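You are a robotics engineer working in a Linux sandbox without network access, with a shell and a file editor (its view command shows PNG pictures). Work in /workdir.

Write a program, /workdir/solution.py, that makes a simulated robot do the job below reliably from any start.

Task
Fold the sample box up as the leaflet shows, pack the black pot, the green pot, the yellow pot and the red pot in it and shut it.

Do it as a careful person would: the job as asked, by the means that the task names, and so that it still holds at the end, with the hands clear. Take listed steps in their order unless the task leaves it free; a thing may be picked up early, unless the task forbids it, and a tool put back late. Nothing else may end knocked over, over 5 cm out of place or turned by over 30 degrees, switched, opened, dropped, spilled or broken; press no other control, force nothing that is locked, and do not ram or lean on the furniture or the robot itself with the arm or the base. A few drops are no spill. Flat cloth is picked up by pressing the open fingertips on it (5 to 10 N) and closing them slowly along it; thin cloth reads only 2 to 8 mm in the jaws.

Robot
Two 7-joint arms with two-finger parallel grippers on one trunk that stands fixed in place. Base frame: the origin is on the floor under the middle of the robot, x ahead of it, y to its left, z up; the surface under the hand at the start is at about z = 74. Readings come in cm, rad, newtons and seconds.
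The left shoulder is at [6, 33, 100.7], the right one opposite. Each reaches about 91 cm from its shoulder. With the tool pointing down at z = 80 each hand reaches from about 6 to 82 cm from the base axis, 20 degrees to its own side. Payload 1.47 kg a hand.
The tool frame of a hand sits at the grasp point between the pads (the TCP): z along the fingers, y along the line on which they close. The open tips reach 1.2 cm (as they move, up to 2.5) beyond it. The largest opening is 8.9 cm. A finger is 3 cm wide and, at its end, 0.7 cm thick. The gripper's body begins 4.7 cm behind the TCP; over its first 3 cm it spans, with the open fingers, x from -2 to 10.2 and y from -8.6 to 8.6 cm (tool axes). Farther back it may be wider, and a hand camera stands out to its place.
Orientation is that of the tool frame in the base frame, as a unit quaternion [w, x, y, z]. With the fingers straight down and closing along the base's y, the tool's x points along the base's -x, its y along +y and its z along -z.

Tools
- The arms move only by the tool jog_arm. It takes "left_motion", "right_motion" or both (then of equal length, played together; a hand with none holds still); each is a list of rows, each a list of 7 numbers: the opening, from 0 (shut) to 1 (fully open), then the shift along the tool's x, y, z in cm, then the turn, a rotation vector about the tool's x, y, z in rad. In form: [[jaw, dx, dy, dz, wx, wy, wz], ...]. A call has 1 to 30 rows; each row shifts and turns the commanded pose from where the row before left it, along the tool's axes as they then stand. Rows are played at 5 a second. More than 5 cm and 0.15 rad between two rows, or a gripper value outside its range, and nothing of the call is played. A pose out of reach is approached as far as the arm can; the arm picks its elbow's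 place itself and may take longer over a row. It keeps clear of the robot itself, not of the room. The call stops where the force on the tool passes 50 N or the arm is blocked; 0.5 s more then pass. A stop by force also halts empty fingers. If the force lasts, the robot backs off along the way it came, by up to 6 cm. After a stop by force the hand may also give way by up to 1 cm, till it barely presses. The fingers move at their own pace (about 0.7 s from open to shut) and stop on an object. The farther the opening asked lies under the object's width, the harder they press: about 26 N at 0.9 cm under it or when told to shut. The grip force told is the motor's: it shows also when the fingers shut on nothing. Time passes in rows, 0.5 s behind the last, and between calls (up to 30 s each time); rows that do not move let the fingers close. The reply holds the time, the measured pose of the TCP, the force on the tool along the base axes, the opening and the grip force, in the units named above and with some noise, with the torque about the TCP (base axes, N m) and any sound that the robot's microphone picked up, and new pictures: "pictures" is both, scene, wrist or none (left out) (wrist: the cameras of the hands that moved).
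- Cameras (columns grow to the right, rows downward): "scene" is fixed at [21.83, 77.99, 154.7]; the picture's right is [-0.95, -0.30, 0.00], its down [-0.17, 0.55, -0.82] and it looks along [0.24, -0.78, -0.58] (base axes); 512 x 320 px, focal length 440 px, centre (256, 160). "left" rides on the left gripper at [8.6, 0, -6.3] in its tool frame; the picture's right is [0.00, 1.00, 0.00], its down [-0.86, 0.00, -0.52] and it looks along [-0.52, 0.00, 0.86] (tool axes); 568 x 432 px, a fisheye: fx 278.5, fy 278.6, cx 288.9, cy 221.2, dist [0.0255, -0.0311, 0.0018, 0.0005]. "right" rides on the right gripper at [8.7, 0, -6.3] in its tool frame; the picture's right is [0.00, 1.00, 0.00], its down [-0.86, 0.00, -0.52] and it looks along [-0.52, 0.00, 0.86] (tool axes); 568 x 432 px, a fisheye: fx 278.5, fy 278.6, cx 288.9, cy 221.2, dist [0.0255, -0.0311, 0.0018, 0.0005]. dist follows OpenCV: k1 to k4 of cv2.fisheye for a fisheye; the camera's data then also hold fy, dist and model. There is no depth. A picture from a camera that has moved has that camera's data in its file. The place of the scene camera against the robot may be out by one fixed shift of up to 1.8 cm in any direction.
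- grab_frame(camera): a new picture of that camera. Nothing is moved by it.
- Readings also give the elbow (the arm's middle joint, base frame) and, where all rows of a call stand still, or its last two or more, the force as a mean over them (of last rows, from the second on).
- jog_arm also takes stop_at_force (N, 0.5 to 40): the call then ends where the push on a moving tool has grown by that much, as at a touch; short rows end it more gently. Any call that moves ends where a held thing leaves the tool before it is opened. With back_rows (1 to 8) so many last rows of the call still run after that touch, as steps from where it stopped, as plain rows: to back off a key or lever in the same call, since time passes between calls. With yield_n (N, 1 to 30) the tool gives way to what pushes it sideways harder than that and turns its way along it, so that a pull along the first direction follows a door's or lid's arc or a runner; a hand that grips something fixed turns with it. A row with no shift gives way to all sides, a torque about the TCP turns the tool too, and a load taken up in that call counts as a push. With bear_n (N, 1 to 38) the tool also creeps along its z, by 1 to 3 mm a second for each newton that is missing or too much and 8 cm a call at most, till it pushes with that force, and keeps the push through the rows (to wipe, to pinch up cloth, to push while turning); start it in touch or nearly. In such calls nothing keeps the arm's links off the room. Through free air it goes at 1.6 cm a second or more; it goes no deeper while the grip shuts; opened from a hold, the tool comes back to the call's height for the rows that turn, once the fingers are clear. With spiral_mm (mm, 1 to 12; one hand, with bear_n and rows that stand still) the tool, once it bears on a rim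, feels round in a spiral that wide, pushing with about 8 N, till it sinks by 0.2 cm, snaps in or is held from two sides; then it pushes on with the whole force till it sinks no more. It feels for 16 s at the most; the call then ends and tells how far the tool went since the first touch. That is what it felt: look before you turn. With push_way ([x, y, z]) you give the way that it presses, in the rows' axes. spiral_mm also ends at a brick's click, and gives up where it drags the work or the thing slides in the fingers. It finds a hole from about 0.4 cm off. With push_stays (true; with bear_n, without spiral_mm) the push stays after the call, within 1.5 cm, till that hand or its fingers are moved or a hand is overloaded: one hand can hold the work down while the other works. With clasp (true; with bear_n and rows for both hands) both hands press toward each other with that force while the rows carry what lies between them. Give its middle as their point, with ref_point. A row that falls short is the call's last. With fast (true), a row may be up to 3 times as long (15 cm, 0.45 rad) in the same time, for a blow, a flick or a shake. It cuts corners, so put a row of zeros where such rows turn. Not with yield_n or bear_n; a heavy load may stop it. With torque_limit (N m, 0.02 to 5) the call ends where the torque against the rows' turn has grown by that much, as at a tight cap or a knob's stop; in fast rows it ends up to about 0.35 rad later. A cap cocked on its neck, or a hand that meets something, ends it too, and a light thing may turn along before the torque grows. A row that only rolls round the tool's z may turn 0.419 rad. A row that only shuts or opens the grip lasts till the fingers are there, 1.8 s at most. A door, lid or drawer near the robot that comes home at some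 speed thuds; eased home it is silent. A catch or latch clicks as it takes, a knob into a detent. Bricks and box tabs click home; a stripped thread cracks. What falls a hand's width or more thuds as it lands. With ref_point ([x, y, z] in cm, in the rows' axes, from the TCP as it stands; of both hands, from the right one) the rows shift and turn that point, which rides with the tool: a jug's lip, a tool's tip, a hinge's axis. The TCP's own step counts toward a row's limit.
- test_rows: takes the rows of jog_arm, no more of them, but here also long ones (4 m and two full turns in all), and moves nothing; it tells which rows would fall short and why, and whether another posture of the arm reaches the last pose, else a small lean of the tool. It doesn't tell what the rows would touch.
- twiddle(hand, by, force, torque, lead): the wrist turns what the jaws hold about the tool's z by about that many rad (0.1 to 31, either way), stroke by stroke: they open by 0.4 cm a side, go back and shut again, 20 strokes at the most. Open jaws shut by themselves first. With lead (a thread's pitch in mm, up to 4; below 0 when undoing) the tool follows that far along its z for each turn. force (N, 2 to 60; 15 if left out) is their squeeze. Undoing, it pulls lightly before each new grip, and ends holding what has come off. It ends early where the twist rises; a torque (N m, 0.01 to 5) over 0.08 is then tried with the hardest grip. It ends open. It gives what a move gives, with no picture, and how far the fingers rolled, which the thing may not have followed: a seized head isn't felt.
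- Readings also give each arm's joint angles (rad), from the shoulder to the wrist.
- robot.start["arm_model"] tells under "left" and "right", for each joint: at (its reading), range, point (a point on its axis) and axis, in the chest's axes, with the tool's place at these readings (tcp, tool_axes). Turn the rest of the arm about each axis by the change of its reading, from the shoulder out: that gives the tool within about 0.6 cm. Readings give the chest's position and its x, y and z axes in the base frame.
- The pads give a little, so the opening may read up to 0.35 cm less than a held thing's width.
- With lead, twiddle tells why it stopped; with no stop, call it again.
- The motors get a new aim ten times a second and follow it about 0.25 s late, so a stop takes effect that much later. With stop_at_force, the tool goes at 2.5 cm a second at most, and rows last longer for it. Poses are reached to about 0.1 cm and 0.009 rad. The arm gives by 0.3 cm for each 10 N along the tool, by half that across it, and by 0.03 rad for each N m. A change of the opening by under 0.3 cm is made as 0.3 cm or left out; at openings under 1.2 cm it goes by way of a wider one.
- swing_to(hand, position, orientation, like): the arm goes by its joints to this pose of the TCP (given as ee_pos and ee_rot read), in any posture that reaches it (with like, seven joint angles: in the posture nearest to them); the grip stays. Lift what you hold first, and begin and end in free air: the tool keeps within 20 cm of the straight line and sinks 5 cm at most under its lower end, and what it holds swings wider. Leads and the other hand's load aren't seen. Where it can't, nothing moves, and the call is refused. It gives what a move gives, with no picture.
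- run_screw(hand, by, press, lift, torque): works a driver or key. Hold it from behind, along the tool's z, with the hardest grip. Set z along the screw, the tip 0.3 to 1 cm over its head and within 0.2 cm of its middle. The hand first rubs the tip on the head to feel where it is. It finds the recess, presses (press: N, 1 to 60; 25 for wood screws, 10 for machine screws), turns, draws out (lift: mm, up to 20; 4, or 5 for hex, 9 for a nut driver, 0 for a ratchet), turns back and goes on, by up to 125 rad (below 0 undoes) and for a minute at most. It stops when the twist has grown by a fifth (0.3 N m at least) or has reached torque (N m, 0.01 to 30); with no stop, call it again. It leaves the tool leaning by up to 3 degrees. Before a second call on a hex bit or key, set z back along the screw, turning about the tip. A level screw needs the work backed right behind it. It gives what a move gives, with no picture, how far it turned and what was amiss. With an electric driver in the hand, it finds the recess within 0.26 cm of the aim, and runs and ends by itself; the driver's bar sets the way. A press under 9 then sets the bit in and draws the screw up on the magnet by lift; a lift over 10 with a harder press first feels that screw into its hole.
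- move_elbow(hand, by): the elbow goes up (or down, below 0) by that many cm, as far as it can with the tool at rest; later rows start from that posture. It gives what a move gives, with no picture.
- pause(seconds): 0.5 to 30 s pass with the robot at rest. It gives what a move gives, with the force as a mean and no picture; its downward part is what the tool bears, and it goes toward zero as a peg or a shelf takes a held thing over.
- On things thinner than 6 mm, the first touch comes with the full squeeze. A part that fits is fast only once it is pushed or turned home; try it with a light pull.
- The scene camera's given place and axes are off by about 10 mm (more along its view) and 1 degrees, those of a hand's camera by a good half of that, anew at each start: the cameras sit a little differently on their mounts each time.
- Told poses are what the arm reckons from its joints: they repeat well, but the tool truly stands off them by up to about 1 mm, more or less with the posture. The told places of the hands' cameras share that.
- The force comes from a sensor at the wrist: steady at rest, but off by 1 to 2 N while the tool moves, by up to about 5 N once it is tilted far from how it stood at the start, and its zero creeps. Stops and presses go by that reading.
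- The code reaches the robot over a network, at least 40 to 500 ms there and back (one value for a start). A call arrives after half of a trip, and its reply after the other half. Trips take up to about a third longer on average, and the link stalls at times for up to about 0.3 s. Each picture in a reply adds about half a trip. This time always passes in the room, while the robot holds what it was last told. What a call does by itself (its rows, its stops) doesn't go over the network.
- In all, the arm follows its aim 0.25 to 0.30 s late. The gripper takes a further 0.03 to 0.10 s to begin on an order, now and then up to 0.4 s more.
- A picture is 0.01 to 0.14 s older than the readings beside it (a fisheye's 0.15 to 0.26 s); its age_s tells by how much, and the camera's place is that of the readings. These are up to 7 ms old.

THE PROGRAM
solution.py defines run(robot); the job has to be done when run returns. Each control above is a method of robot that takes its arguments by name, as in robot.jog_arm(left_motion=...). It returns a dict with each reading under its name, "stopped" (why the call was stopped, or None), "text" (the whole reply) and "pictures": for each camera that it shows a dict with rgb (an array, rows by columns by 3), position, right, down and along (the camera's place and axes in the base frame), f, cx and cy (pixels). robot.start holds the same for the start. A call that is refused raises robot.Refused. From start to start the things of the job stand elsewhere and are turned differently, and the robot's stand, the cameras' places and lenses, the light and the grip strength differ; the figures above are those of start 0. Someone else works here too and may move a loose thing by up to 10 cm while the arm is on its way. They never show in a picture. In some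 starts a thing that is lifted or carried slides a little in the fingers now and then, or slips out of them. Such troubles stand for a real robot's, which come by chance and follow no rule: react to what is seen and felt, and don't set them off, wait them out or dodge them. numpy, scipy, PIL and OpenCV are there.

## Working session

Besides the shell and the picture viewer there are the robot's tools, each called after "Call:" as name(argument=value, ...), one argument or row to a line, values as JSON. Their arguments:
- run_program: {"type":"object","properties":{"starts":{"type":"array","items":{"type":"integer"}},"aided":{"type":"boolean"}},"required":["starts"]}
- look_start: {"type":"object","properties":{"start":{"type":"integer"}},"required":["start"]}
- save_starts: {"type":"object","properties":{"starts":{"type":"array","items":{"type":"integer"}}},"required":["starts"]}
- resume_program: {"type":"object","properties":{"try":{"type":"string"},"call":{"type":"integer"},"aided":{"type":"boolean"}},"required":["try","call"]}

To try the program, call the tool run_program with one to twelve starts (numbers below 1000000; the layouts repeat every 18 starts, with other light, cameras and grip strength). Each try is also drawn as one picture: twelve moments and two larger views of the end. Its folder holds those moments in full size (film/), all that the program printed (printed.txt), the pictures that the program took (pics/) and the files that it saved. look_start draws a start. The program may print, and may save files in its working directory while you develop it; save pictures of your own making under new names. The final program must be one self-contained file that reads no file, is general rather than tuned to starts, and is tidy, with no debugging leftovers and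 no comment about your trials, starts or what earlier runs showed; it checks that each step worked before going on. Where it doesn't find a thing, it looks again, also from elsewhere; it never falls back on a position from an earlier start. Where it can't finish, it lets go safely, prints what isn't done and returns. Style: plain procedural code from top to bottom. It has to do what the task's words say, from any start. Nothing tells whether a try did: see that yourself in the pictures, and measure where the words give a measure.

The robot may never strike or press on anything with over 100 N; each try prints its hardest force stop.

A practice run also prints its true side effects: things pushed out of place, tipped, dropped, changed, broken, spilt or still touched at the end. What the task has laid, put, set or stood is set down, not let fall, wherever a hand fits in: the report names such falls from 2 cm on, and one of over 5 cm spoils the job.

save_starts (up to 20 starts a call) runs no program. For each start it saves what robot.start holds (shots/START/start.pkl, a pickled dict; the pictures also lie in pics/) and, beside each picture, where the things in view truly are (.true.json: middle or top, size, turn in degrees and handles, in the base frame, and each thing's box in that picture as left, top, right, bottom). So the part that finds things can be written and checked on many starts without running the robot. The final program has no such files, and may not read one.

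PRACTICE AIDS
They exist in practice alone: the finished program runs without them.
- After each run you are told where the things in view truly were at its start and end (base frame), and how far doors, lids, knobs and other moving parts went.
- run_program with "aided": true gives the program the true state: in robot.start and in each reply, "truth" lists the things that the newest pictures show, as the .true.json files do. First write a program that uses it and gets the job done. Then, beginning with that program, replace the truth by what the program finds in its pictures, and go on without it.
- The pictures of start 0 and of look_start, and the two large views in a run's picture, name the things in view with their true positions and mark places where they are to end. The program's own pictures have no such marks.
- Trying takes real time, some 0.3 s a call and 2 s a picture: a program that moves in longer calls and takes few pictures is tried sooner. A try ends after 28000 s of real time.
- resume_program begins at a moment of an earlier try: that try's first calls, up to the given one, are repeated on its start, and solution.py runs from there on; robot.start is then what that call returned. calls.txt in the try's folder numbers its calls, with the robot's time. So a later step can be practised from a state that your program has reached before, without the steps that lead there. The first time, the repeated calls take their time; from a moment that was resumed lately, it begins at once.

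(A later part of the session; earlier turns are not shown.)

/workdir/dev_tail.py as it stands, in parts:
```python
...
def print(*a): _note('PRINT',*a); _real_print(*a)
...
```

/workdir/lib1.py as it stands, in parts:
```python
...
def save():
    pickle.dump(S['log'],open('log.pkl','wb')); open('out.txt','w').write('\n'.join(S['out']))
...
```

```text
truly, at the start (base frame, cm): sample box middle [34.7, -13.6, 74.1], turned -6.0 degrees; black pot middle [54.8, -4.4, 75.2], turned -26.0 degrees; sample box inside top [34.8, -13.5, 74.3], turned -6.0 degrees; green pot middle [50.2, 19.9, 75.2], turned 35.0 degrees; yellow pot middle [55.1, 7.9, 75.2], turned -29.0 degrees; red pot middle [54.4, -12.2, 75.2], turned 117.0 degrees; sample box right lid wing middle [46.6, 7.5, 74.1], turned to 0.0 degrees (shut 90.0, open 0.0); sample box lid flap middle [38.0, 18.4, 74.1], turned to 0.0 degrees (shut 90.0, open 0.0); sample box lid middle [37.0, 8.2, 74.1], turned to 0.0 degrees (shut 90.0, open 0.0); sample box right side middle [45.4, -14.7, 74.1], turned to -0.0 degrees (shut 90.0, open 0.0); sample box right front ear middle [44.3, -25.9, 74.1], turned to -0.0 degrees (shut 90.0, open 0.0); sample box front wall middle [33.6, -24.8, 74.1], turned to -0.0 degrees (shut 90.0, open 0.0); sample box right back ear middle [46.5, -3.6, 74.1], turned to 0.0 degrees (shut 90.0, open 0.0); sample box left lid wing middle [27.4, 9.5, 74.1], turned to 0.0 degrees (shut 90.0, open 0.0); sample box back wall middle [35.9, -2.5, 74.1], turned to -0.0 degrees (shut 90.0, open 0.0); sample box wall top middle [33.3, -27.7, 74.1], turned to -0.0 degrees (shut 90.0, open 0.0)
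truly, at the end (base frame, cm): sample box inside top [39.8, -1.9, 74.3], turned 0.0 degrees; sample box wall top middle [39.9, -10.4, 79.3], turned to 88.1 degrees (shut 90.0, open 0.0); sample box front wall middle [39.9, -10.7, 76.7], turned to 89.4 degrees (shut 90.0, open 0.0); sample box inner wall middle [39.9, -10.0, 76.8], turned to 91.1 degrees (shut 90.0, open 0.0); sample box lid flap middle [39.9, -9.6, 76.5], turned to 85.2 degrees (shut 90.0, open 0.0); sample box lid middle [39.8, -1.3, 78.9], turned to 94.6 degrees (shut 90.0, open 0.0); sample box left lid wing middle [32.3, -1.6, 76.9], turned to 95.3 degrees (shut 90.0, open 0.0); sample box left side middle [31.7, -2.1, 76.7], turned to 89.7 degrees (shut 90.0, open 0.0); sample box right lid wing middle [47.4, -1.5, 76.9], turned to 93.1 degrees (shut 90.0, open 0.0); sample box right side middle [48.0, -2.0, 76.7], turned to 89.7 degrees (shut 90.0, open 0.0); sample box back wall middle [39.8, 6.7, 76.7], turned to 87.7 degrees (shut 90.0, open 0.0); sample box leaflet middle [71.0, 1.9, 87.3], turned -91.0 degrees
truly, parts that move: sample box right lid wing turns from 90 (shut) to 0 (open) degrees: 0 at the start, 0 to 162.2 on the way, 93.1 at the end; sample box lid flap turns from 90 (shut) to 0 (open) degrees: 0 at the start, 0 to 123.7 on the way, 85.2 at the end; sample box lid turns from 90 (shut) to 0 (open) degrees: 0 at the start, -1 to 94.6 on the way, 94.6 at the end; sample box right side turns from 90 (shut) to 0 (open) degrees: -0 at the start, -0 to 145.2 on the way, 89.7 at the end; sample box right front ear turns from 90 (shut) to 0 (open) degrees: -0 at the start, -25.3 to 161.9 on the way, 89.6 at the end; sample box front wall turns from 90 (shut) to 0 (open) degrees: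 -0 at the start, -0.1 to 90.6 on the way, 89.4 at the end; sample box right back ear turns from 90 (shut) to 0 (open) degrees: 0 at the start, -25.2 to 164.2 on the way, 91.4 at the end; sample box left lid wing turns from 90 (shut) to 0 (open) degrees: 0 at the start, -0.1 to 165.8 on the way, 95.3 at the end
put_aside: the red pot was not caught
The box is folded, packed and shut.

start 524: the program ran to its end; ended at 1027 s after 373 calls; force stops 0; side effects: none; picture: runs/090_start524/film.png
truly, at the start (base frame, cm): sample box middle [46.2, -13.4, 74.1], turned 0.0 degrees; black pot middle [69.9, -6.7, 75.2], turned -136.0 degrees; sample box inside top [46.2, -13.3, 74.3], turned 0.0 degrees; green pot middle [63.2, -4.7, 75.2], turned 101.0 degrees; yellow pot middle [64.3, -19.2, 75.2], turned -63.0 degrees; red pot middle [73.7, -26.8, 75.2], turned -101.0 degrees; sample box left lid wing middle [36.6, 8.9, 74.1], turned to 0.0 degrees (shut 90.0, open 0.0); sample box wall top middle [46.2, -27.5, 74.1], turned to -0.0 degrees (shut 90.0, open 0.0); sample box left front ear middle [35.5, -24.7, 74.1], turned to -0.0 degrees (shut 90.0, open 0.0); sample box front wall middle [46.2, -24.7, 74.1], turned to -0.0 degrees (shut 90.0, open 0.0); sample box inner wall middle [46.2, -30.4, 74.1], turned to -0.0 degrees (shut 90.0, open 0.0); sample box lid middle [46.3, 8.5, 74.1], turned to 0.0 degrees (shut 90.0, open 0.0); sample box lid flap middle [46.3, 18.7, 74.1], turned to 0.0 degrees (shut 90.0, open 0.0); sample box left back ear middle [35.6, -2.2, 74.1], turned to 0.0 degrees (shut 90.0, open 0.0); sample box back wall middle [46.3, -2.2, 74.1], turned to -0.0 degrees (shut 90.0, open 0.0); sample box left side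 middle [35.5, -13.4, 74.1], turned to -0.0 degrees (shut 90.0, open 0.0)
truly, at the end (base frame, cm): sample box inside top [49.2, -5.9, 74.3], turned -1.0 degrees; sample box wall top middle [49.1, -14.4, 79.3], turned to 87.6 degrees (shut 90.0, open 0.0); sample box front wall middle [49.1, -14.7, 76.7], turned to 89.4 degrees (shut 90.0, open 0.0); sample box inner wall middle [49.1, -14.0, 76.8], turned to 91.6 degrees (shut 90.0, open 0.0); sample box lid flap middle [49.1, -13.6, 76.5], turned to 85.1 degrees (shut 90.0, open 0.0); sample box lid middle [49.2, -5.4, 78.9], turned to 94.6 degrees (shut 90.0, open 0.0); sample box left lid wing middle [41.7, -5.5, 76.9], turned to 93.7 degrees (shut 90.0, open 0.0); sample box left side middle [41.1, -6.0, 76.7], turned to 89.7 degrees (shut 90.0, open 0.0); sample box right lid wing middle [56.7, -5.7, 76.9], turned to 95.6 degrees (shut 90.0, open 0.0); sample box right side middle [57.4, -6.2, 76.7], turned to 89.7 degrees (shut 90.0, open 0.0); sample box back wall middle [49.3, 2.7, 76.7], turned to 87.7 degrees (shut 90.0, open 0.0)
truly, parts that move: sample box left lid wing turns from 90 (shut) to 0 (open) degrees: 0 at the start, -0.1 to 161.9 on the way, 93.7 at the end; sample box wall top turns from 90 (shut) to 0 (open) degrees: -0 at the start, -0 to 89.5 on the way, 87.6 at the end; sample box left front ear turns from 90 (shut) to 0 (open) degrees: -0 at the start, -26.3 to 160.9 on the way, 89.6 at the end; sample box front wall turns from 90 (shut) to 0 (open) degrees: -0 at the start, -0.1 to 90.6 on the way, 89.4 at the end; sample box inner wall turns from 90 (shut) to 0 (open) degrees: -0 at the start, -0 to 133.6 on the way, 91.6 at the end; sample box lid turns from 90 (shut) to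 0 (open) degrees: 0 at the start, -0.4 to 94.6 on the way, 94.6 at the end; sample box lid flap turns from 90 (shut) to 0 (open) degrees: 0 at the start, 0 to 123.5 on the way, 85.1 at the end; sample box left back ear turns from 90 (shut) to 0 (open) degrees: 0 at the start, -26.2 to 162.8 on the way, 91.3 at the end
The box is folded, packed and shut.

start 525: the program ran to its end; ended at 941 s after 363 calls; force stops 0; side effects: none; picture: runs/090_start525/film.png
truly, at the start (base frame, cm): sample box middle [35.7, -0.2, 74.1], turned -160.0 degrees; black pot middle [55.9, 1.4, 75.2], turned 150.0 degrees; sample box inside top [35.7, -0.4, 74.3], turned -160.0 degrees; green pot middle [58.6, 11.6, 75.2], turned -14.0 degrees; yellow pot middle [54.6, 21.2, 75.2], turned 19.0 degrees; red pot middle [58.2, -12.2, 75.2], turned 171.0 degrees; sample box left front ear middle [41.8, 14.0, 74.1], turned to -0.0 degrees (shut 90.0, open 0.0); sample box back wall middle [39.5, -10.8, 74.1], turned to -0.0 degrees (shut 90.0, open 0.0); sample box left back ear middle [49.6, -7.0, 74.1], turned to 0.0 degrees (shut 90.0, open 0.0); sample box lid middle [43.2, -20.8, 74.1], turned to 0.0 degrees (shut 90.0, open 0.0); sample box left lid wing middle [52.4, -17.8, 74.1], turned to 0.0 degrees (shut 90.0, open 0.0); sample box left side middle [45.7, 3.5, 74.1], turned to -0.0 degrees (shut 90.0, open 0.0); sample box inner wall middle [29.8, 15.7, 74.1], turned to -0.0 degrees (shut 90.0, open 0.0); sample box right back ear middle [29.5, -14.4, 74.1], turned to 0.0 degrees (shut 90.0, open 0.0); sample box wall top middle [30.8, 13.0, 74.1], turned to -0.0 degrees (shut 90.0, open 0.0); sample box right lid wing middle [34.3, -24.5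, 74.1], turned to 0.0 degrees (shut 90.0, open 0.0)
truly, at the end (base frame, cm): sample box inside top [39.6, 1.6, 74.3], turned -180.0 degrees; sample box wall top middle [39.5, 10.1, 79.3], turned to 88.2 degrees (shut 90.0, open 0.0); sample box front wall middle [39.5, 10.5, 76.7], turned to 89.4 degrees (shut 90.0, open 0.0); sample box inner wall middle [39.5, 9.7, 76.8], turned to 91.0 degrees (shut 90.0, open 0.0); sample box lid flap middle [39.5, 9.3, 76.5], turned to 85.1 degrees (shut 90.0, open 0.0); sample box lid middle [39.6, 1.1, 78.9], turned to 94.6 degrees (shut 90.0, open 0.0); sample box right lid wing middle [32.0, 1.3, 76.9], turned to 92.9 degrees (shut 90.0, open 0.0); sample box right side middle [31.4, 1.7, 76.7], turned to 89.7 degrees (shut 90.0, open 0.0); sample box left lid wing middle [47.2, 1.4, 76.9], turned to 93.8 degrees (shut 90.0, open 0.0); sample box left side middle [47.7, 1.8, 76.7], turned to 89.7 degrees (shut 90.0, open 0.0); sample box back wall middle [39.6, -7.0, 76.7], turned to 87.7 degrees (shut 90.0, open 0.0); sample box leaflet middle [73.8, 9.3, 87.3], turned -90.0 degrees
truly, parts that move: sample box left front ear turns from 90 (shut) to 0 (open) degrees: -0 at the start, -26.8 to 163.4 on the way, 89.6 at the end; sample box back wall turns from 90 (shut) to 0 (open) degrees: -0 at the start, -0.9 to 90.5 on the way, 87.7 at the end; sample box left back ear turns from 90 (shut) to 0 (open) degrees: 0 at the start, -26.8 to 163.7 on the way, 91.3 at the end; sample box lid turns from 90 (shut) to 0 (open) degrees: 0 at the start, -0.3 to 94.6 on the way, 94.6 at the end; sample box left lid wing turns from 90 (shut) to 0 (open) degrees: 0 at the start, 0 to 163.2 on the way, 93.8 at the end; sample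 box left side turns from 90 (shut) to 0 (open) degrees: -0 at the start, -0 to 145.8 on the way, 89.7 at the end; sample box inner wall turns from 90 (shut) to 0 (open) degrees: -0 at the start, -0 to 131.8 on the way, 91 at the end; sample box right back ear turns from 90 (shut) to 0 (open) degrees: 0 at the start, -23 to 162.5 on the way, 90.7 at the end
The box is folded, packed and shut.

start 526: the program ran to its end; ended at 892 s after 359 calls; force stops 0; side effects: none; picture: runs/090_start526/film.png
truly, at the start (base frame, cm): sample box middle [39.1, -7.7, 74.1], turned -4.0 degrees; black pot middle [57.5, 8.1, 75.2], turned -38.0 degrees; sample box inside top [39.1, -7.5, 74.3], turned -4.0 degrees; green pot middle [49.9, -28.2, 75.2], turned -153.0 degrees; yellow pot middle [56.9, -6.9, 75.2], turned -82.0 degrees; red pot middle [57.3, -14.6, 75.2], turned -52.0 degrees; sample box right lid wing middle [50.4, 13.8, 74.1], turned to 0.0 degrees (shut 90.0, open 0.0); sample box back wall middle [39.9, 3.5, 74.1], turned to -0.0 degrees (shut 90.0, open 0.0); sample box lid middle [40.7, 14.2, 74.1], turned to 0.0 degrees (shut 90.0, open 0.0); sample box right back ear middle [50.6, 2.7, 74.1], turned to 0.0 degrees (shut 90.0, open 0.0); sample box left lid wing middle [31.1, 15.2, 74.1], turned to 0.0 degrees (shut 90.0, open 0.0); sample box lid flap middle [41.4, 24.4, 74.1], turned to 0.0 degrees (shut 90.0, open 0.0); sample box left back ear middle [29.3, 4.2, 74.1], turned to 0.0 degrees (shut 90.0, open 0.0); sample box right side middle [49.8, -8.5, 74.1], turned to -0.0 degrees (shut 90.0, open 0.0); sample box inner wall middle [37.9, -24.6, 74.1], turned to -0.0 degrees (shut 90.0, open 0.0); sample box wall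 top middle [38.1, -21.8, 74.1], turned to -0.0 degrees (shut 90.0, open 0.0)
truly, at the end (base frame, cm): sample box inside top [39.6, -7.5, 74.3], turned -3.0 degrees; sample box wall top middle [39.1, -16.0, 79.3], turned to 87.4 degrees (shut 90.0, open 0.0); sample box front wall middle [39.1, -16.4, 76.7], turned to 89.4 degrees (shut 90.0, open 0.0); sample box inner wall middle [39.1, -15.6, 76.8], turned to 91.8 degrees (shut 90.0, open 0.0); sample box lid flap middle [39.2, -15.2, 76.5], turned to 85.2 degrees (shut 90.0, open 0.0); sample box lid middle [39.7, -7.0, 78.9], turned to 94.6 degrees (shut 90.0, open 0.0); sample box left lid wing middle [32.1, -6.8, 76.9], turned to 94.9 degrees (shut 90.0, open 0.0); sample box left side middle [31.5, -7.2, 76.7], turned to 89.7 degrees (shut 90.0, open 0.0); sample box right lid wing middle [47.1, -7.7, 76.9], turned to 95.5 degrees (shut 90.0, open 0.0); sample box right side middle [47.8, -8.2, 76.7], turned to 89.7 degrees (shut 90.0, open 0.0); sample box back wall middle [40.1, 1.1, 76.7], turned to 87.7 degrees (shut 90.0, open 0.0); sample box leaflet middle [73.0, -4.5, 87.3], turned -94.0 degrees
truly, parts that move: sample box right lid wing turns from 90 (shut) to 0 (open) degrees: 0 at the start, -0.1 to 165.9 on the way, 95.5 at the end; sample box back wall turns from 90 (shut) to 0 (open) degrees: -0 at the start, -0.7 to 90.5 on the way, 87.7 at the end; sample box lid turns from 90 (shut) to 0 (open) degrees: 0 at the start, -1.1 to 94.6 on the way, 94.6 at the end; sample box right back ear turns from 90 (shut) to 0 (open) degrees: 0 at the start, -24.1 to 161.1 on the way, 90 at the end; sample box left lid wing turns from 90 (shut) to 0 (open) degrees: 0 at the start, -0.2 to 164.9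 on the way, 94.9 at the end; sample box lid flap turns from 90 (shut) to 0 (open) degrees: 0 at the start, 0 to 121.9 on the way, 85.2 at the end; sample box left back ear turns from 90 (shut) to 0 (open) degrees: 0 at the start, -19.2 to 164.1 on the way, 90.1 at the end; sample box right side turns from 90 (shut) to 0 (open) degrees: -0 at the start, -0 to 144.8 on the way, 89.7 at the end
The box is folded, packed and shut.

start 527: the program ran to its end; ended at 973 s after 355 calls; force stops 0; side effects: none; picture: runs/090_start527/film.png
truly, at the start (base frame, cm): sample box middle [44.7, -10.9, 74.1], turned 10.0 degrees; black pot middle [58.7, -27.6, 75.2], turned -53.0 degrees; sample box inside top [44.7, -10.7, 74.3], turned 10.0 degrees; green pot middle [63.7, -5.5, 75.2], turned -119.0 degrees; yellow pot middle [67.7, -15.5, 75.2], turned -81.0 degrees; red pot middle [63.7, 9.7, 75.2], turned 36.0 degrees; sample box right lid wing middle [50.2, 12.7, 74.1], turned to 0.0 degrees (shut 90.0, open 0.0); sample box lid middle [40.8, 10.7, 74.1], turned to 0.0 degrees (shut 90.0, open 0.0); sample box right back ear middle [53.2, 2.0, 74.1], turned to 0.0 degrees (shut 90.0, open 0.0); sample box back wall middle [42.7, 0.1, 74.1], turned to -0.0 degrees (shut 90.0, open 0.0); sample box left front ear middle [36.2, -23.9, 74.1], turned to -0.0 degrees (shut 90.0, open 0.0); sample box front wall middle [46.7, -22.0, 74.1], turned to -0.0 degrees (shut 90.0, open 0.0); sample box wall top middle [47.3, -24.8, 74.1], turned to -0.0 degrees (shut 90.0, open 0.0); sample box lid flap middle [38.9, 20.7, 74.1], turned to 0.0 degrees (shut 90.0, open 0.0); sample box inner wall middle [47.8, -27.6, 74.1], turned to -0.0 degrees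 (shut 90.0, open 0.0); sample box left side middle [34.2, -12.8, 74.1], turned to -0.0 degrees (shut 90.0, open 0.0)
truly, at the end (base frame, cm): sample box inside top [44.1, -5.7, 74.3], turned 0.0 degrees; sample box wall top middle [44.0, -14.2, 79.2], turned to 91.0 degrees (shut 90.0, open 0.0); sample box front wall middle [44.0, -14.5, 76.7], turned to 89.4 degrees (shut 90.0, open 0.0); sample box inner wall middle [44.0, -13.8, 76.7], turned to 88.2 degrees (shut 90.0, open 0.0); sample box lid flap middle [44.0, -13.3, 76.5], turned to 85.1 degrees (shut 90.0, open 0.0); sample box lid middle [44.1, -5.1, 78.9], turned to 94.6 degrees (shut 90.0, open 0.0); sample box left lid wing middle [36.5, -5.3, 76.9], turned to 93.2 degrees (shut 90.0, open 0.0); sample box left side middle [35.9, -5.8, 76.7], turned to 89.7 degrees (shut 90.0, open 0.0); sample box right lid wing middle [51.6, -5.4, 76.9], turned to 95.1 degrees (shut 90.0, open 0.0); sample box right side middle [52.3, -5.9, 76.7], turned to 89.7 degrees (shut 90.0, open 0.0); sample box back wall middle [44.2, 2.9, 76.7], turned to 87.7 degrees (shut 90.0, open 0.0)
truly, parts that move: sample box right lid wing turns from 90 (shut) to 0 (open) degrees: 0 at the start, 0 to 164.9 on the way, 95.1 at the end; sample box lid turns from 90 (shut) to 0 (open) degrees: 0 at the start, -0.3 to 94.6 on the way, 94.6 at the end; sample box right back ear turns from 90 (shut) to 0 (open) degrees: 0 at the start, -25 to 162.7 on the way, 91.3 at the end; sample box back wall turns from 90 (shut) to 0 (open) degrees: -0 at the start, -0.3 to 90.5 on the way, 87.7 at the end; sample box left front ear turns from 90 (shut) to 0 (open) degrees: -0 at the start, -23.4 to 164.7 on the way, 89.6 at the end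; sample box front wall turns from 90 (shut) to 0 (open) degrees: -0 at the start, -0.1 to 90.6 on the way, 89.4 at the end; sample box wall top turns from 90 (shut) to 0 (open) degrees: -0 at the start, -0.1 to 97 on the way, 91 at the end; sample box lid flap turns from 90 (shut) to 0 (open) degrees: 0 at the start, 0 to 121.4 on the way, 85.1 at the end
The box is folded, packed and shut.

start 528: the program ran to its end; ended at 855 s after 328 calls; force stops 0; side effects: none; picture: runs/090_start528/film.png
truly, at the start (base frame, cm): sample box middle [43.3, 0.1, 74.1], turned 0.0 degrees; black pot middle [64.6, 12.4, 75.2], turned 44.0 degrees; sample box inside top [43.3, 0.3, 74.3], turned 0.0 degrees; green pot middle [66.7, -5.2, 75.2], turned 45.0 degrees; yellow pot middle [63.0, -26.1, 75.2], turned 1.0 degrees; red pot middle [66.8, -14.3, 75.2], turned 59.0 degrees; sample box right lid wing middle [53.1, 22.3, 74.1], turned to 0.0 degrees (shut 90.0, open 0.0); sample box right back ear middle [54.0, 11.2, 74.1], turned to 0.0 degrees (shut 90.0, open 0.0); sample box lid middle [43.4, 22.0, 74.1], turned to 0.0 degrees (shut 90.0, open 0.0); sample box back wall middle [43.3, 11.3, 74.1], turned to -0.0 degrees (shut 90.0, open 0.0); sample box lid flap middle [43.4, 32.3, 74.1], turned to 0.0 degrees (shut 90.0, open 0.0); sample box left lid wing middle [33.7, 22.4, 74.1], turned to 0.0 degrees (shut 90.0, open 0.0); sample box right side middle [54.0, 0.1, 74.1], turned to -0.0 degrees (shut 90.0, open 0.0); sample box left back ear middle [32.6, 11.3, 74.1], turned to 0.0 degrees (shut 90.0, open 0.0); sample box inner wall middle [43.3, -16.9, 74.1], turned to -0.0 degrees (shut 90.0, open 0.0); sample box wall top middle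 [43.3, -14.0, 74.1], turned to -0.0 degrees (shut 90.0, open 0.0)
truly, at the end (base frame, cm): sample box inside top [43.6, 0.2, 74.3], turned 0.0 degrees; sample box wall top middle [43.6, -8.3, 79.3], turned to 87.3 degrees (shut 90.0, open 0.0); sample box front wall middle [43.6, -8.6, 76.7], turned to 89.4 degrees (shut 90.0, open 0.0); sample box inner wall middle [43.6, -7.9, 76.8], turned to 91.9 degrees (shut 90.0, open 0.0); sample box lid flap middle [43.6, -7.4, 76.5], turned to 85.1 degrees (shut 90.0, open 0.0); sample box lid middle [43.6, 0.8, 78.9], turned to 94.6 degrees (shut 90.0, open 0.0); sample box left lid wing middle [36.1, 0.6, 76.9], turned to 95.1 degrees (shut 90.0, open 0.0); sample box left side middle [35.5, 0.1, 76.7], turned to 89.7 degrees (shut 90.0, open 0.0); sample box right lid wing middle [51.2, 0.5, 76.9], turned to 93.7 degrees (shut 90.0, open 0.0); sample box right side middle [51.8, 0.0, 76.7], turned to 89.7 degrees (shut 90.0, open 0.0); sample box back wall middle [43.7, 8.8, 76.7], turned to 87.7 degrees (shut 90.0, open 0.0)
truly, parts that move: sample box right lid wing turns from 90 (shut) to 0 (open) degrees: 0 at the start, 0 to 162.9 on the way, 93.7 at the end; sample box right back ear turns from 90 (shut) to 0 (open) degrees: 0 at the start, -26.4 to 161.8 on the way, 90.3 at the end; sample box lid turns from 90 (shut) to 0 (open) degrees: 0 at the start, -0.3 to 94.6 on the way, 94.6 at the end; sample box back wall turns from 90 (shut) to 0 (open) degrees: -0 at the start, -0.9 to 90.5 on the way, 87.7 at the end; sample box lid flap turns from 90 (shut) to 0 (open) degrees: 0 at the start, 0 to 119.6 on the way, 85.1 at the end; sample box left lid wing turns from 90 (shut) to 0 (open) degrees: 0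 at the start, -0.1 to 165.5 on the way, 95.1 at the end; sample box right side turns from 90 (shut) to 0 (open) degrees: -0 at the start, -0 to 145.7 on the way, 89.7 at the end; sample box left back ear turns from 90 (shut) to 0 (open) degrees: 0 at the start, -22.6 to 165.2 on the way, 92.2 at the end
The box is folded, packed and shut.

start 529: the program ran to its end; ended at 939 s after 382 calls; force stops 1, the hardest at 50 N; side effects: none; picture: runs/090_start529/film.png
truly, at the start (base frame, cm): sample box middle [39.3, -18.8, 74.1], turned -7.0 degrees; black pot middle [58.4, -6.6, 75.2], turned 31.0 degrees; sample box inside top [39.4, -18.6, 74.3], turned -7.0 degrees; green pot middle [60.9, 0.4, 75.2], turned 147.0 degrees; yellow pot middle [58.0, 14.6, 75.2], turned 101.0 degrees; red pot middle [61.5, -19.0, 75.2], turned 117.0 degrees; sample box lid flap middle [43.0, 13.2, 74.1], turned to 0.0 degrees (shut 90.0, open 0.0); sample box lid middle [41.8, 3.0, 74.1], turned to 0.0 degrees (shut 90.0, open 0.0); sample box right lid wing middle [51.5, 2.3, 74.1], turned to 0.0 degrees (shut 90.0, open 0.0); sample box right front ear middle [48.7, -31.1, 74.1], turned to -0.0 degrees (shut 90.0, open 0.0); sample box front wall middle [38.1, -29.9, 74.1], turned to -0.0 degrees (shut 90.0, open 0.0); sample box wall top middle [37.7, -32.8, 74.1], turned to -0.0 degrees (shut 90.0, open 0.0); sample box inner wall middle [37.4, -35.6, 74.1], turned to -0.0 degrees (shut 90.0, open 0.0); sample box left lid wing middle [32.3, 4.5, 74.1], turned to 0.0 degrees (shut 90.0, open 0.0); sample box right side middle [50.0, -20.0, 74.1], turned to -0.0 degrees (shut 90.0, open 0.0); sample box back wall middle [40.6, -7.6, 74.1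], turned to -0.0 degrees (shut 90.0, open 0.0)
truly, at the end (base frame, cm): sample box inside top [40.1, -5.8, 74.3], turned -1.0 degrees; sample box wall top middle [40.0, -14.4, 79.3], turned to 87.7 degrees (shut 90.0, open 0.0); sample box front wall middle [40.0, -14.7, 76.7], turned to 89.4 degrees (shut 90.0, open 0.0); sample box inner wall middle [40.1, -14.0, 76.8], turned to 91.5 degrees (shut 90.0, open 0.0); sample box lid flap middle [40.1, -13.5, 76.5], turned to 85.1 degrees (shut 90.0, open 0.0); sample box lid middle [40.1, -5.3, 78.9], turned to 94.6 degrees (shut 90.0, open 0.0); sample box left lid wing middle [32.6, -5.5, 76.9], turned to 93.7 degrees (shut 90.0, open 0.0); sample box left side middle [32.0, -5.9, 76.7], turned to 89.7 degrees (shut 90.0, open 0.0); sample box right lid wing middle [47.7, -5.6, 76.9], turned to 93.7 degrees (shut 90.0, open 0.0); sample box right side middle [48.3, -6.1, 76.7], turned to 89.7 degrees (shut 90.0, open 0.0); sample box back wall middle [40.2, 2.7, 76.7], turned to 87.7 degrees (shut 90.0, open 0.0)
truly, parts that move: sample box lid flap turns from 90 (shut) to 0 (open) degrees: 0 at the start, 0 to 122.4 on the way, 85.1 at the end; sample box lid turns from 90 (shut) to 0 (open) degrees: 0 at the start, -0.3 to 94.6 on the way, 94.6 at the end; sample box right lid wing turns from 90 (shut) to 0 (open) degrees: 0 at the start, 0 to 163.3 on the way, 93.7 at the end; sample box right front ear turns from 90 (shut) to 0 (open) degrees: -0 at the start, -26.1 to 161.7 on the way, 89.6 at the end; sample box front wall turns from 90 (shut) to 0 (open) degrees: -0 at the start, -0.1 to 90.5 on the way, 89.4 at the end; sample box wall top turns from 90 (shut) to 0 (open) degrees: -0 at the start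, -0 to 89.6 on the way, 87.7 at the end; sample box inner wall turns from 90 (shut) to 0 (open) degrees: -0 at the start, -0 to 131.6 on the way, 91.5 at the end; sample box left lid wing turns from 90 (shut) to 0 (open) degrees: 0 at the start, -0.1 to 163.1 on the way, 93.7 at the end
fold_side: a move was stopped (stopped in row 3 (right hand): the force on the tool passed its limit at 50 N (the readings are from after the stop); the commanded pose is now the measured one)
The box is folded, packed and shut.

start 530: the program ran to its end; ended at 922 s after 362 calls; force stops 0; side effects: none; picture: runs/090_start530/film.png
truly, at the start (base frame, cm): sample box middle [53.3, -1.6, 74.1], turned -5.0 degrees; black pot middle [71.9, 27.8, 75.2], turned 73.0 degrees; sample box inside top [53.3, -1.4, 74.3], turned -5.0 degrees; green pot middle [72.4, 18.6, 75.2], turned 83.0 degrees; yellow pot middle [70.5, 11.5, 75.2], turned -153.0 degrees; red pot middle [72.0, -6.2, 75.2], turned 126.0 degrees; sample box left front ear middle [41.7, -11.8, 74.1], turned to -0.0 degrees (shut 90.0, open 0.0); sample box front wall middle [52.3, -12.7, 74.1], turned to -0.0 degrees (shut 90.0, open 0.0); sample box wall top middle [52.1, -15.6, 74.1], turned to -0.0 degrees (shut 90.0, open 0.0); sample box inner wall middle [51.8, -18.5, 74.1], turned to -0.0 degrees (shut 90.0, open 0.0); sample box left side middle [42.6, -0.6, 74.1], turned to -0.0 degrees (shut 90.0, open 0.0); sample box left lid wing middle [45.5, 21.5, 74.1], turned to 0.0 degrees (shut 90.0, open 0.0); sample box right front ear middle [63.0, -13.7, 74.1], turned to -0.0 degrees (shut 90.0, open 0.0); sample box left back ear middle [43.6, 10.5, 74.1], turned to 0.0 degrees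 (shut 90.0, open 0.0); sample box right side middle [64.0, -2.5, 74.1], turned to -0.0 degrees (shut 90.0, open 0.0); sample box lid middle [55.2, 20.3, 74.1], turned to 0.0 degrees (shut 90.0, open 0.0)
truly, at the end (base frame, cm): sample box inside top [48.7, -5.7, 74.3], turned 0.0 degrees; sample box wall top middle [48.7, -14.2, 79.3], turned to 88.0 degrees (shut 90.0, open 0.0); sample box front wall middle [48.7, -14.5, 76.7], turned to 89.4 degrees (shut 90.0, open 0.0); sample box inner wall middle [48.7, -13.8, 76.8], turned to 91.2 degrees (shut 90.0, open 0.0); sample box lid flap middle [48.7, -13.4, 76.5], turned to 85.2 degrees (shut 90.0, open 0.0); sample box lid middle [48.7, -5.1, 78.9], turned to 94.6 degrees (shut 90.0, open 0.0); sample box left lid wing middle [41.1, -5.4, 76.9], turned to 92.3 degrees (shut 90.0, open 0.0); sample box left side middle [40.5, -5.9, 76.7], turned to 89.7 degrees (shut 90.0, open 0.0); sample box right lid wing middle [56.2, -5.4, 76.9], turned to 95.9 degrees (shut 90.0, open 0.0); sample box right side middle [56.9, -5.8, 76.7], turned to 89.7 degrees (shut 90.0, open 0.0); sample box back wall middle [48.6, 2.9, 76.7], turned to 87.7 degrees (shut 90.0, open 0.0)
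truly, parts that move: sample box left front ear turns from 90 (shut) to 0 (open) degrees: -0 at the start, -24.2 to 165.4 on the way, 89.6 at the end; sample box front wall turns from 90 (shut) to 0 (open) degrees: -0 at the start, -0.1 to 90.5 on the way, 89.4 at the end; sample box wall top turns from 90 (shut) to 0 (open) degrees: -0 at the start, -0.3 to 89.6 on the way, 88 at the end; sample box inner wall turns from 90 (shut) to 0 (open) degrees: -0 at the start, -0 to 131.2 on the way, 91.2 at the end; sample box left side turns from 90 (shut) to 0 (open) degrees: -0 at the start, -0.1 to 144.8 on the way, 89.7 at the end; sample box left lid wing turns from 90 (shut) to 0 (open) degrees: 0 at the start, -0.1 to 160.5 on the way, 92.3 at the end; sample box right front ear turns from 90 (shut) to 0 (open) degrees: -0 at the start, -27.2 to 162.5 on the way, 89.6 at the end; sample box left back ear turns from 90 (shut) to 0 (open) degrees: 0 at the start, -24.2 to 166.3 on the way, 92.8 at the end
The box is folded, packed and shut.

start 531: the program ran to its end; ended at 932 s after 381 calls; force stops 0; side effects: none; picture: runs/090_start531/film.png
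truly, at the start (base frame, cm): sample box middle [47.1, -9.7, 74.1], turned 4.0 degrees; black pot middle [65.4, 15.4, 75.2], turned 108.0 degrees; sample box inside top [47.1, -9.5, 74.3], turned 4.0 degrees; green pot middle [57.2, 31.3, 75.2], turned -23.0 degrees; yellow pot middle [64.9, 4.4, 75.2], turned 73.0 degrees; red pot middle [67.0, -8.9, 75.2], turned 153.0 degrees; sample box front wall middle [47.8, -20.9, 74.1], turned to -0.0 degrees (shut 90.0, open 0.0); sample box wall top middle [48.0, -23.8, 74.1], turned to -0.0 degrees (shut 90.0, open 0.0); sample box inner wall middle [48.2, -26.6, 74.1], turned to -0.0 degrees (shut 90.0, open 0.0); sample box right front ear middle [58.5, -20.2, 74.1], turned to -0.0 degrees (shut 90.0, open 0.0); sample box left front ear middle [37.1, -21.6, 74.1], turned to -0.0 degrees (shut 90.0, open 0.0); sample box right side middle [57.8, -9.0, 74.1], turned to -0.0 degrees (shut 90.0, open 0.0); sample box lid middle [45.7, 12.2, 74.1], turned to 0.0 degrees (shut 90.0, open 0.0); sample box lid flap middle [45.0, 22.4, 74.1], turned to 0.0 degrees (shut 90.0, open 0.0); sample box left side middle [36.4, -10.4, 74.1], turned to -0.0 degrees (shut 90.0, open 0.0); sample box left lid wing middle [36.0, 11.9, 74.1], turned to 0.0 degrees (shut 90.0, open 0.0)
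truly, at the end (base frame, cm): sample box middle [43.7, -6.1, 74.1], turned -1.0 degrees; sample box inside top [43.7, -5.9, 74.3], turned -1.0 degrees; sample box wall top middle [43.6, -14.4, 79.3], turned to 87.5 degrees (shut 90.0, open 0.0); sample box front wall middle [43.6, -14.8, 76.7], turned to 89.4 degrees (shut 90.0, open 0.0); sample box inner wall middle [43.6, -14.0, 76.8], turned to 91.7 degrees (shut 90.0, open 0.0); sample box lid flap middle [43.6, -13.6, 76.5], turned to 85.2 degrees (shut 90.0, open 0.0); sample box lid middle [43.7, -5.4, 78.9], turned to 94.6 degrees (shut 90.0, open 0.0); sample box left lid wing middle [36.2, -5.5, 76.9], turned to 94.3 degrees (shut 90.0, open 0.0); sample box left side middle [35.6, -6.0, 76.7], turned to 89.7 degrees (shut 90.0, open 0.0); sample box right lid wing middle [51.3, -5.7, 76.9], turned to 93.0 degrees (shut 90.0, open 0.0); sample box right side middle [51.9, -6.2, 76.7], turned to 89.7 degrees (shut 90.0, open 0.0); sample box back wall middle [43.8, 2.7, 76.7], turned to 87.8 degrees (shut 90.0, open 0.0)
truly, parts that move: sample box front wall turns from 90 (shut) to 0 (open) degrees: -0 at the start, -0.1 to 90.5 on the way, 89.4 at the end; sample box wall top turns from 90 (shut) to 0 (open) degrees: -0 at the start, -0 to 89.3 on the way, 87.5 at the end; sample box inner wall turns from 90 (shut) to 0 (open) degrees: -0 at the start, -0 to 129.7 on the way, 91.7 at the end; sample box right front ear turns from 90 (shut) to 0 (open) degrees: -0 at the start, -22.7 to 162.8 on the way, 89.6 at the end; sample box left front ear turns from 90 (shut) to 0 (open) degrees: -0 at the start, -20.5 to 163.7 on the way, 89.6 at the end; sample box right side turns from 90 (shut) to 0 (open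) degrees: -0 at the start, -0 to 144.3 on the way, 89.7 at the end; sample box lid turns from 90 (shut) to 0 (open) degrees: 0 at the start, -0.5 to 94.6 on the way, 94.6 at the end; sample box lid flap turns from 90 (shut) to 0 (open) degrees: 0 at the start, 0 to 122.7 on the way, 85.2 at the end
The box is folded, packed and shut.
```

```bash
cd /workdir; cp solution.py final_solution.py; python3 - <<'EOF'
L=[l.split() for l in open('runs/090_start529/calls.txt') if l[0].isdigit()]
t=[0]+[float(l[1]) for l in L]
print('; '.join(f"{l[0]} {l[3][:5]} {t[i+1]-t[i]:.1f}" for i,l in enumerate(L[:125]) if i>22))
EOF
cat > /tmp/mont2.py <<'EOF'
import sys,glob,os
from PIL import Image, ImageDraw
dirs=sys.argv[2:]
W,H=284,216
im=Image.new('RGB',(W*4,H*((len(dirs)+1)//2)));dr=ImageDraw.Draw(im)
for i,d in enumerate(dirs):
    ps=sorted(glob.glob(d+'/pics/*.png'))
    for j,p in enumerate([ps[-3],ps[-1]]):
        x,y=((i%2)*2+j)*W,(i//2)*H
        im.paste(Image.open(p).convert('RGB').resize((W,H)),(x,y))
        dr.text((x+2,y+2),d.split('start')[1]+' '+os.path.basename(p),fill=(255,255,0))
im.save(sys.argv[1])
EOF
python3 /tmp/mont2.py /tmp/m1.png runs/090_start*
```

```text
24 grab_ 0.3; 25 jog_a 2.6; 26 jog_a 3.1; 27 grab_ 0.2; 28 jog_a 1.8; 29 jog_a 2.2; 30 jog_a 1.9; 31 jog_a 1.7; 32 jog_a 2.5; 33 jog_a 1.3; 34 jog_a 1.3; 35 jog_a 1.3; 36 jog_a 1.3; 37 jog_a 1.8; 38 jog_a 1.5; 39 jog_a 2.9; 40 jog_a 1.3; 41 grab_ 0.2; 42 grab_ 0.2; 43 jog_a 2.7; 44 jog_a 3.5; 45 jog_a 3.9; 46 jog_a 2.5; 47 jog_a 1.9; 48 jog_a 1.6; 49 jog_a 2.5; 50 jog_a 2.7; 51 jog_a 1.9; 52 jog_a 2.1; 53 jog_a 1.5; 54 jog_a 6.4; 55 jog_a 1.3; 56 jog_a 4.5; 57 jog_a 3.7; 58 pause 20.7; 59 jog_a 1.5; 60 jog_a 4.5; 61 swing 3.3; 62 grab_ 0.1; 63 grab_ 0.3; 64 jog_a 3.2; 65 grab_ 0.1; 66 grab_ 0.3; 67 jog_a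 2.7; 68 jog_a 3.5; 69 jog_a 3.7; 70 jog_a 1.9; 71 jog_a 4.6; 72 jog_a 1.9; 73 jog_a 5.1; 74 grab_ 0.2; 75 grab_ 0.2; 76 jog_a 3.3; 77 jog_a 2.3; 78 jog_a 3.9; 79 jog_a 2.6; 80 jog_a 1.9; 81 jog_a 1.5; 82 jog_a 2.5; 83 jog_a 2.7; 84 jog_a 1.3; 85 jog_a 1.9; 86 jog_a 2.2; 87 jog_a 1.1; 88 jog_a 1.9; 89 jog_a 1.9; 90 jog_a 2.8; 91 grab_ 0.1; 92 grab_ 0.3; 93 jog_a 2.7; 94 jog_a 2.3; 95 jog_a 1.3; 96 jog_a 3.9; 97 jog_a 2.5; 98 jog_a 1.9; 99 jog_a 1.6; 100 jog_a 2.5; 101 jog_a 2.7; 102 jog_a 1.9; 103 jog_a 2.1; 104 jog_a 1.5; 105 jog_a 6.4; 106 jog_a 1.1; 107 jog_a 4.5; 108 jog_a 3.7; 109 pause 20.7; 110 jog_a 1.7; 111 jog_a 3.1; 112 grab_ 0.2; 113 grab_ 0.3; 114 jog_a 4.4; 115 jog_a 4.0; 116 jog_a 2.3; 117 jog_a 1.5; 118 jog_a 1.3; 119 jog_a 1.3; 120 jog_a 2.3; 121 jog_a 4.3; 122 jog_a 6.8; 123 jog_a 1.7; 124 jog_a 1.1; 125 jog_a 2.1
```

View /tmp/m1.png

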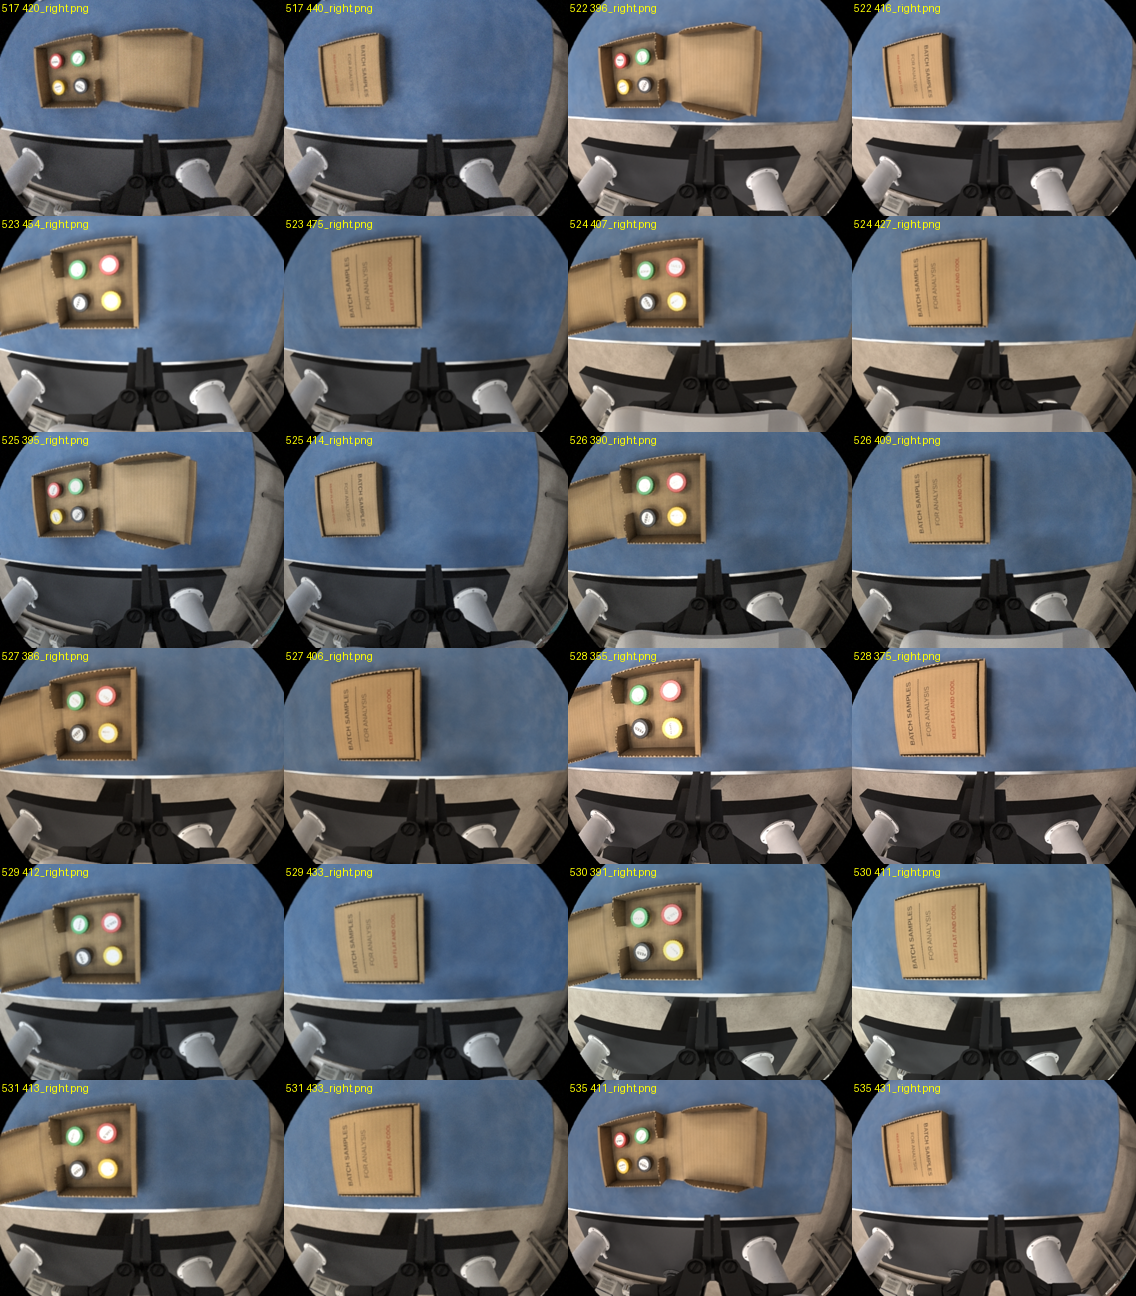

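```bash
cd /workdir; cat > solution.py <<'EOF'
def run(robot):
    s = robot.start
    print(s["stopped"])
    for k in ("left_force", "right_ee_pos", "right_ee_rot", "right_force", "right_joint angles"):
        print(k, s.get(k))
EOF
```

```text
(no output)
```

Call:
resume_program(
  try="090_start529",
  call=86,
)

```text
start 529: the program ran to its end; ended at 197 s after 0 calls; force stops 0; side effects: sb box is still touched; picture: runs/091_start529/film.png
truly, at the start (base frame, cm): sample box middle [39.3, -18.8, 74.1], turned -7.0 degrees; black pot middle [58.4, -6.6, 75.2], turned 31.0 degrees; sample box inside top [39.4, -18.6, 74.3], turned -7.0 degrees; green pot middle [60.9, 0.4, 75.2], turned 147.0 degrees; yellow pot middle [58.0, 14.6, 75.2], turned 101.0 degrees; red pot middle [61.5, -19.0, 75.2], turned 117.0 degrees; sample box lid flap middle [43.0, 13.2, 74.1], turned to 0.0 degrees (shut 90.0, open 0.0); sample box lid middle [41.8, 3.0, 74.1], turned to 0.0 degrees (shut 90.0, open 0.0); sample box right lid wing middle [51.5, 2.3, 74.1], turned to 0.0 degrees (shut 90.0, open 0.0); sample box right front ear middle [48.7, -31.1, 74.1], turned to -0.0 degrees (shut 90.0, open 0.0); sample box front wall middle [38.1, -29.9, 74.1], turned to -0.0 degrees (shut 90.0, open 0.0); sample box wall top middle [37.7, -32.8, 74.1], turned to -0.0 degrees (shut 90.0, open 0.0); sample box inner wall middle [37.4, -35.6, 74.1], turned to -0.0 degrees (shut 90.0, open 0.0); sample box left lid wing middle [32.3, 4.5, 74.1], turned to 0.0 degrees (shut 90.0, open 0.0); sample box right side middle [50.0, -20.0, 74.1], turned to -0.0 degrees (shut 90.0, open 0.0); sample box back wall middle [40.6, -7.6, 74.1], turned to -0.0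 degrees (shut 90.0, open 0.0)
truly, at the end (base frame, cm): sample box middle [39.5, -5.8, 74.1], turned 0.0 degrees; black pot middle [62.1, -10.1, 75.2], turned 31.0 degrees; sample box inside top [39.5, -5.7, 74.3], turned 0.0 degrees; green pot middle [60.9, 0.4, 75.2], turned 147.0 degrees; yellow pot middle [58.0, 14.6, 75.2], turned 101.0 degrees; red pot middle [61.5, -19.0, 75.2], turned 117.0 degrees; sample box right side middle [47.7, -5.9, 76.7], turned to 86.8 degrees (shut 90.0, open 0.0); sample box left side middle [28.7, -5.8, 74.2], turned to 0.6 degrees (shut 90.0, open 0.0); sample box right back ear middle [48.3, 5.3, 76.6], turned to -11.5 degrees (shut 90.0, open 0.0); sample box back wall middle [39.5, 5.4, 74.1], turned to 0.2 degrees (shut 90.0, open 0.0); sample box left front ear middle [28.7, -17.1, 74.2], turned to 0.2 degrees (shut 90.0, open 0.0); sample box left back ear middle [28.8, 5.4, 74.2], turned to 0.2 degrees (shut 90.0, open 0.0); sample box right front ear middle [48.3, -17.1, 76.7], turned to -11.6 degrees (shut 90.0, open 0.0); sample box front wall middle [39.4, -17.1, 74.2], turned to 0.1 degrees (shut 90.0, open 0.0); sample box wall top middle [39.4, -20.0, 74.2], turned to -0.0 degrees (shut 90.0, open 0.0); sample box right lid wing middle [49.2, 16.4, 74.2], turned to 0.0 degrees (shut 90.0, open 0.0)
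truly, parts that move: sample box lid flap turns from 90 (shut) to 0 (open) degrees: 0 at the start, 0 to 0 on the way, 0 at the end; sample box lid turns from 90 (shut) to 0 (open) degrees: 0 at the start, -0.1 to 0.1 on the way, 0.1 at the end; sample box right lid wing turns from 90 (shut) to 0 (open) degrees: 0 at the start, 0 to 0 on the way, 0 at the end; sample box right front ear turns from 90 (shut) to 0 (open) degrees: -0 at the start, -26.1 to -0 on the way, -11.6 at the end; sample box front wall turns from 90 (shut) to 0 (open) degrees: -0 at the start, -0 to 0.1 on the way, 0.1 at the end; sample box wall top turns from 90 (shut) to 0 (open) degrees: -0 at the start, -0 to -0 on the way, -0 at the end; sample box inner wall turns from 90 (shut) to 0 (open) degrees: -0 at the start, -0 to -0 on the way, -0 at the end; sample box left lid wing turns from 90 (shut) to 0 (open) degrees: 0 at the start, 0 to 0 on the way, 0 at the end
None
left_force [-2.9, 1.5, 34.7]
right_ee_pos [24.64, -5.95, 76.48]
right_ee_rot [0.003, 1.0, 0.0, 0.002]
right_force [-3.2, -3.0, 8.0]
right_joint angles [-0.187, 0.005, 1.152, 2.754, -0.026, 0.387, 0.99]
```

Call:
resume_program(
  try="090_start529",
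  call=87,
)

```text
start 529: the program ran to its end; ended at 198 s after 0 calls; force stops 1, the hardest at 50 N; side effects: sb box is still touched; sb box left side is still touched; picture: runs/092_start529/film.png
truly, at the start (base frame, cm): sample box middle [39.3, -18.8, 74.1], turned -7.0 degrees; black pot middle [58.4, -6.6, 75.2], turned 31.0 degrees; sample box inside top [39.4, -18.6, 74.3], turned -7.0 degrees; green pot middle [60.9, 0.4, 75.2], turned 147.0 degrees; yellow pot middle [58.0, 14.6, 75.2], turned 101.0 degrees; red pot middle [61.5, -19.0, 75.2], turned 117.0 degrees; sample box lid flap middle [43.0, 13.2, 74.1], turned to 0.0 degrees (shut 90.0, open 0.0); sample box lid middle [41.8, 3.0, 74.1], turned to 0.0 degrees (shut 90.0, open 0.0); sample box right lid wing middle [51.5, 2.3, 74.1], turned to 0.0 degrees (shut 90.0, open 0.0); sample box right front ear middle [48.7, -31.1, 74.1], turned to -0.0 degrees (shut 90.0, open 0.0); sample box front wall middle [38.1, -29.9, 74.1], turned to -0.0 degrees (shut 90.0, open 0.0); sample box wall top middle [37.7, -32.8, 74.1], turned to -0.0 degrees (shut 90.0, open 0.0); sample box inner wall middle [37.4, -35.6, 74.1], turned to -0.0 degrees (shut 90.0, open 0.0); sample box left lid wing middle [32.3, 4.5, 74.1], turned to 0.0 degrees (shut 90.0, open 0.0); sample box right side middle [50.0, -20.0, 74.1], turned to -0.0 degrees (shut 90.0, open 0.0); sample box back wall middle [40.6, -7.6, 74.1], turned to -0.0 degrees (shut 90.0, open 0.0)
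truly, at the end (base frame, cm): sample box middle [39.5, -5.8, 74.1], turned 0.0 degrees; black pot middle [62.1, -10.1, 75.2], turned 31.0 degrees; sample box inside top [39.5, -5.7, 74.3], turned 0.0 degrees; green pot middle [60.9, 0.4, 75.2], turned 147.0 degrees; yellow pot middle [58.0, 14.6, 75.2], turned 101.0 degrees; red pot middle [61.5, -19.0, 75.2], turned 117.0 degrees; sample box right side middle [47.8, -5.9, 76.7], turned to 86.8 degrees (shut 90.0, open 0.0); sample box left side middle [28.8, -5.8, 74.1], turned to -0.0 degrees (shut 90.0, open 0.0); sample box right back ear middle [48.4, 5.3, 76.7], turned to -11.5 degrees (shut 90.0, open 0.0); sample box back wall middle [39.6, 5.4, 74.2], turned to 0.0 degrees (shut 90.0, open 0.0); sample box left front ear middle [28.8, -17.1, 74.2], turned to 0.2 degrees (shut 90.0, open 0.0); sample box left back ear middle [28.9, 5.4, 74.2], turned to 0.2 degrees (shut 90.0, open 0.0); sample box right front ear middle [48.4, -17.0, 76.7], turned to -11.6 degrees (shut 90.0, open 0.0); sample box front wall middle [39.5, -17.1, 74.2], turned to 0.1 degrees (shut 90.0, open 0.0); sample box wall top middle [39.5, -19.9, 74.2], turned to -0.0 degrees (shut 90.0, open 0.0); sample box right lid wing middle [49.3, 16.4, 74.2], turned to 0.0 degrees (shut 90.0, open 0.0)
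truly, parts that move: sample box lid flap turns from 90 (shut) to 0 (open) degrees: 0 at the start, 0 to 0 on the way, 0 at the end; sample box lid turns from 90 (shut) to 0 (open) degrees: 0 at the start, 0 to 0 on the way, 0 at the end; sample box right lid wing turns from 90 (shut) to 0 (open) degrees: 0 at the start, 0 to 0 on the way, 0 at the end; sample box right front ear turns from 90 (shut) to 0 (open) degrees: -0 at the start, -11.6 to -0 on the way, -11.6 at the end; sample box front wall turns from 90 (shut) to 0 (open) degrees: -0 at the start, -0 to 0.1 on the way, 0.1 at the end; sample box wall top turns from 90 (shut) to 0 (open) degrees: -0 at the start, -0 to -0 on the way, -0 at the end; sample box inner wall turns from 90 (shut) to 0 (open) degrees: -0 at the start, -0 to -0 on the way, -0 at the end; sample box left lid wing turns from 90 (shut) to 0 (open) degrees: 0 at the start, 0 to 0 on the way, 0 at the end
stopped in row 3 (right hand): the force on the tool passed its limit at 50 N (the readings are from after the stop); the commanded pose is now the measured one
left_force [-1.7, 1.4, 2.9]
right_ee_pos [24.79, -5.87, 76.47]
right_ee_rot [0.005, 1.0, 0.002, -0.003]
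right_force [-1.0, -0.3, 0.2]
right_joint angles [-0.188, 0.019, 1.145, 2.742, -0.052, 0.403, 1.0]
```

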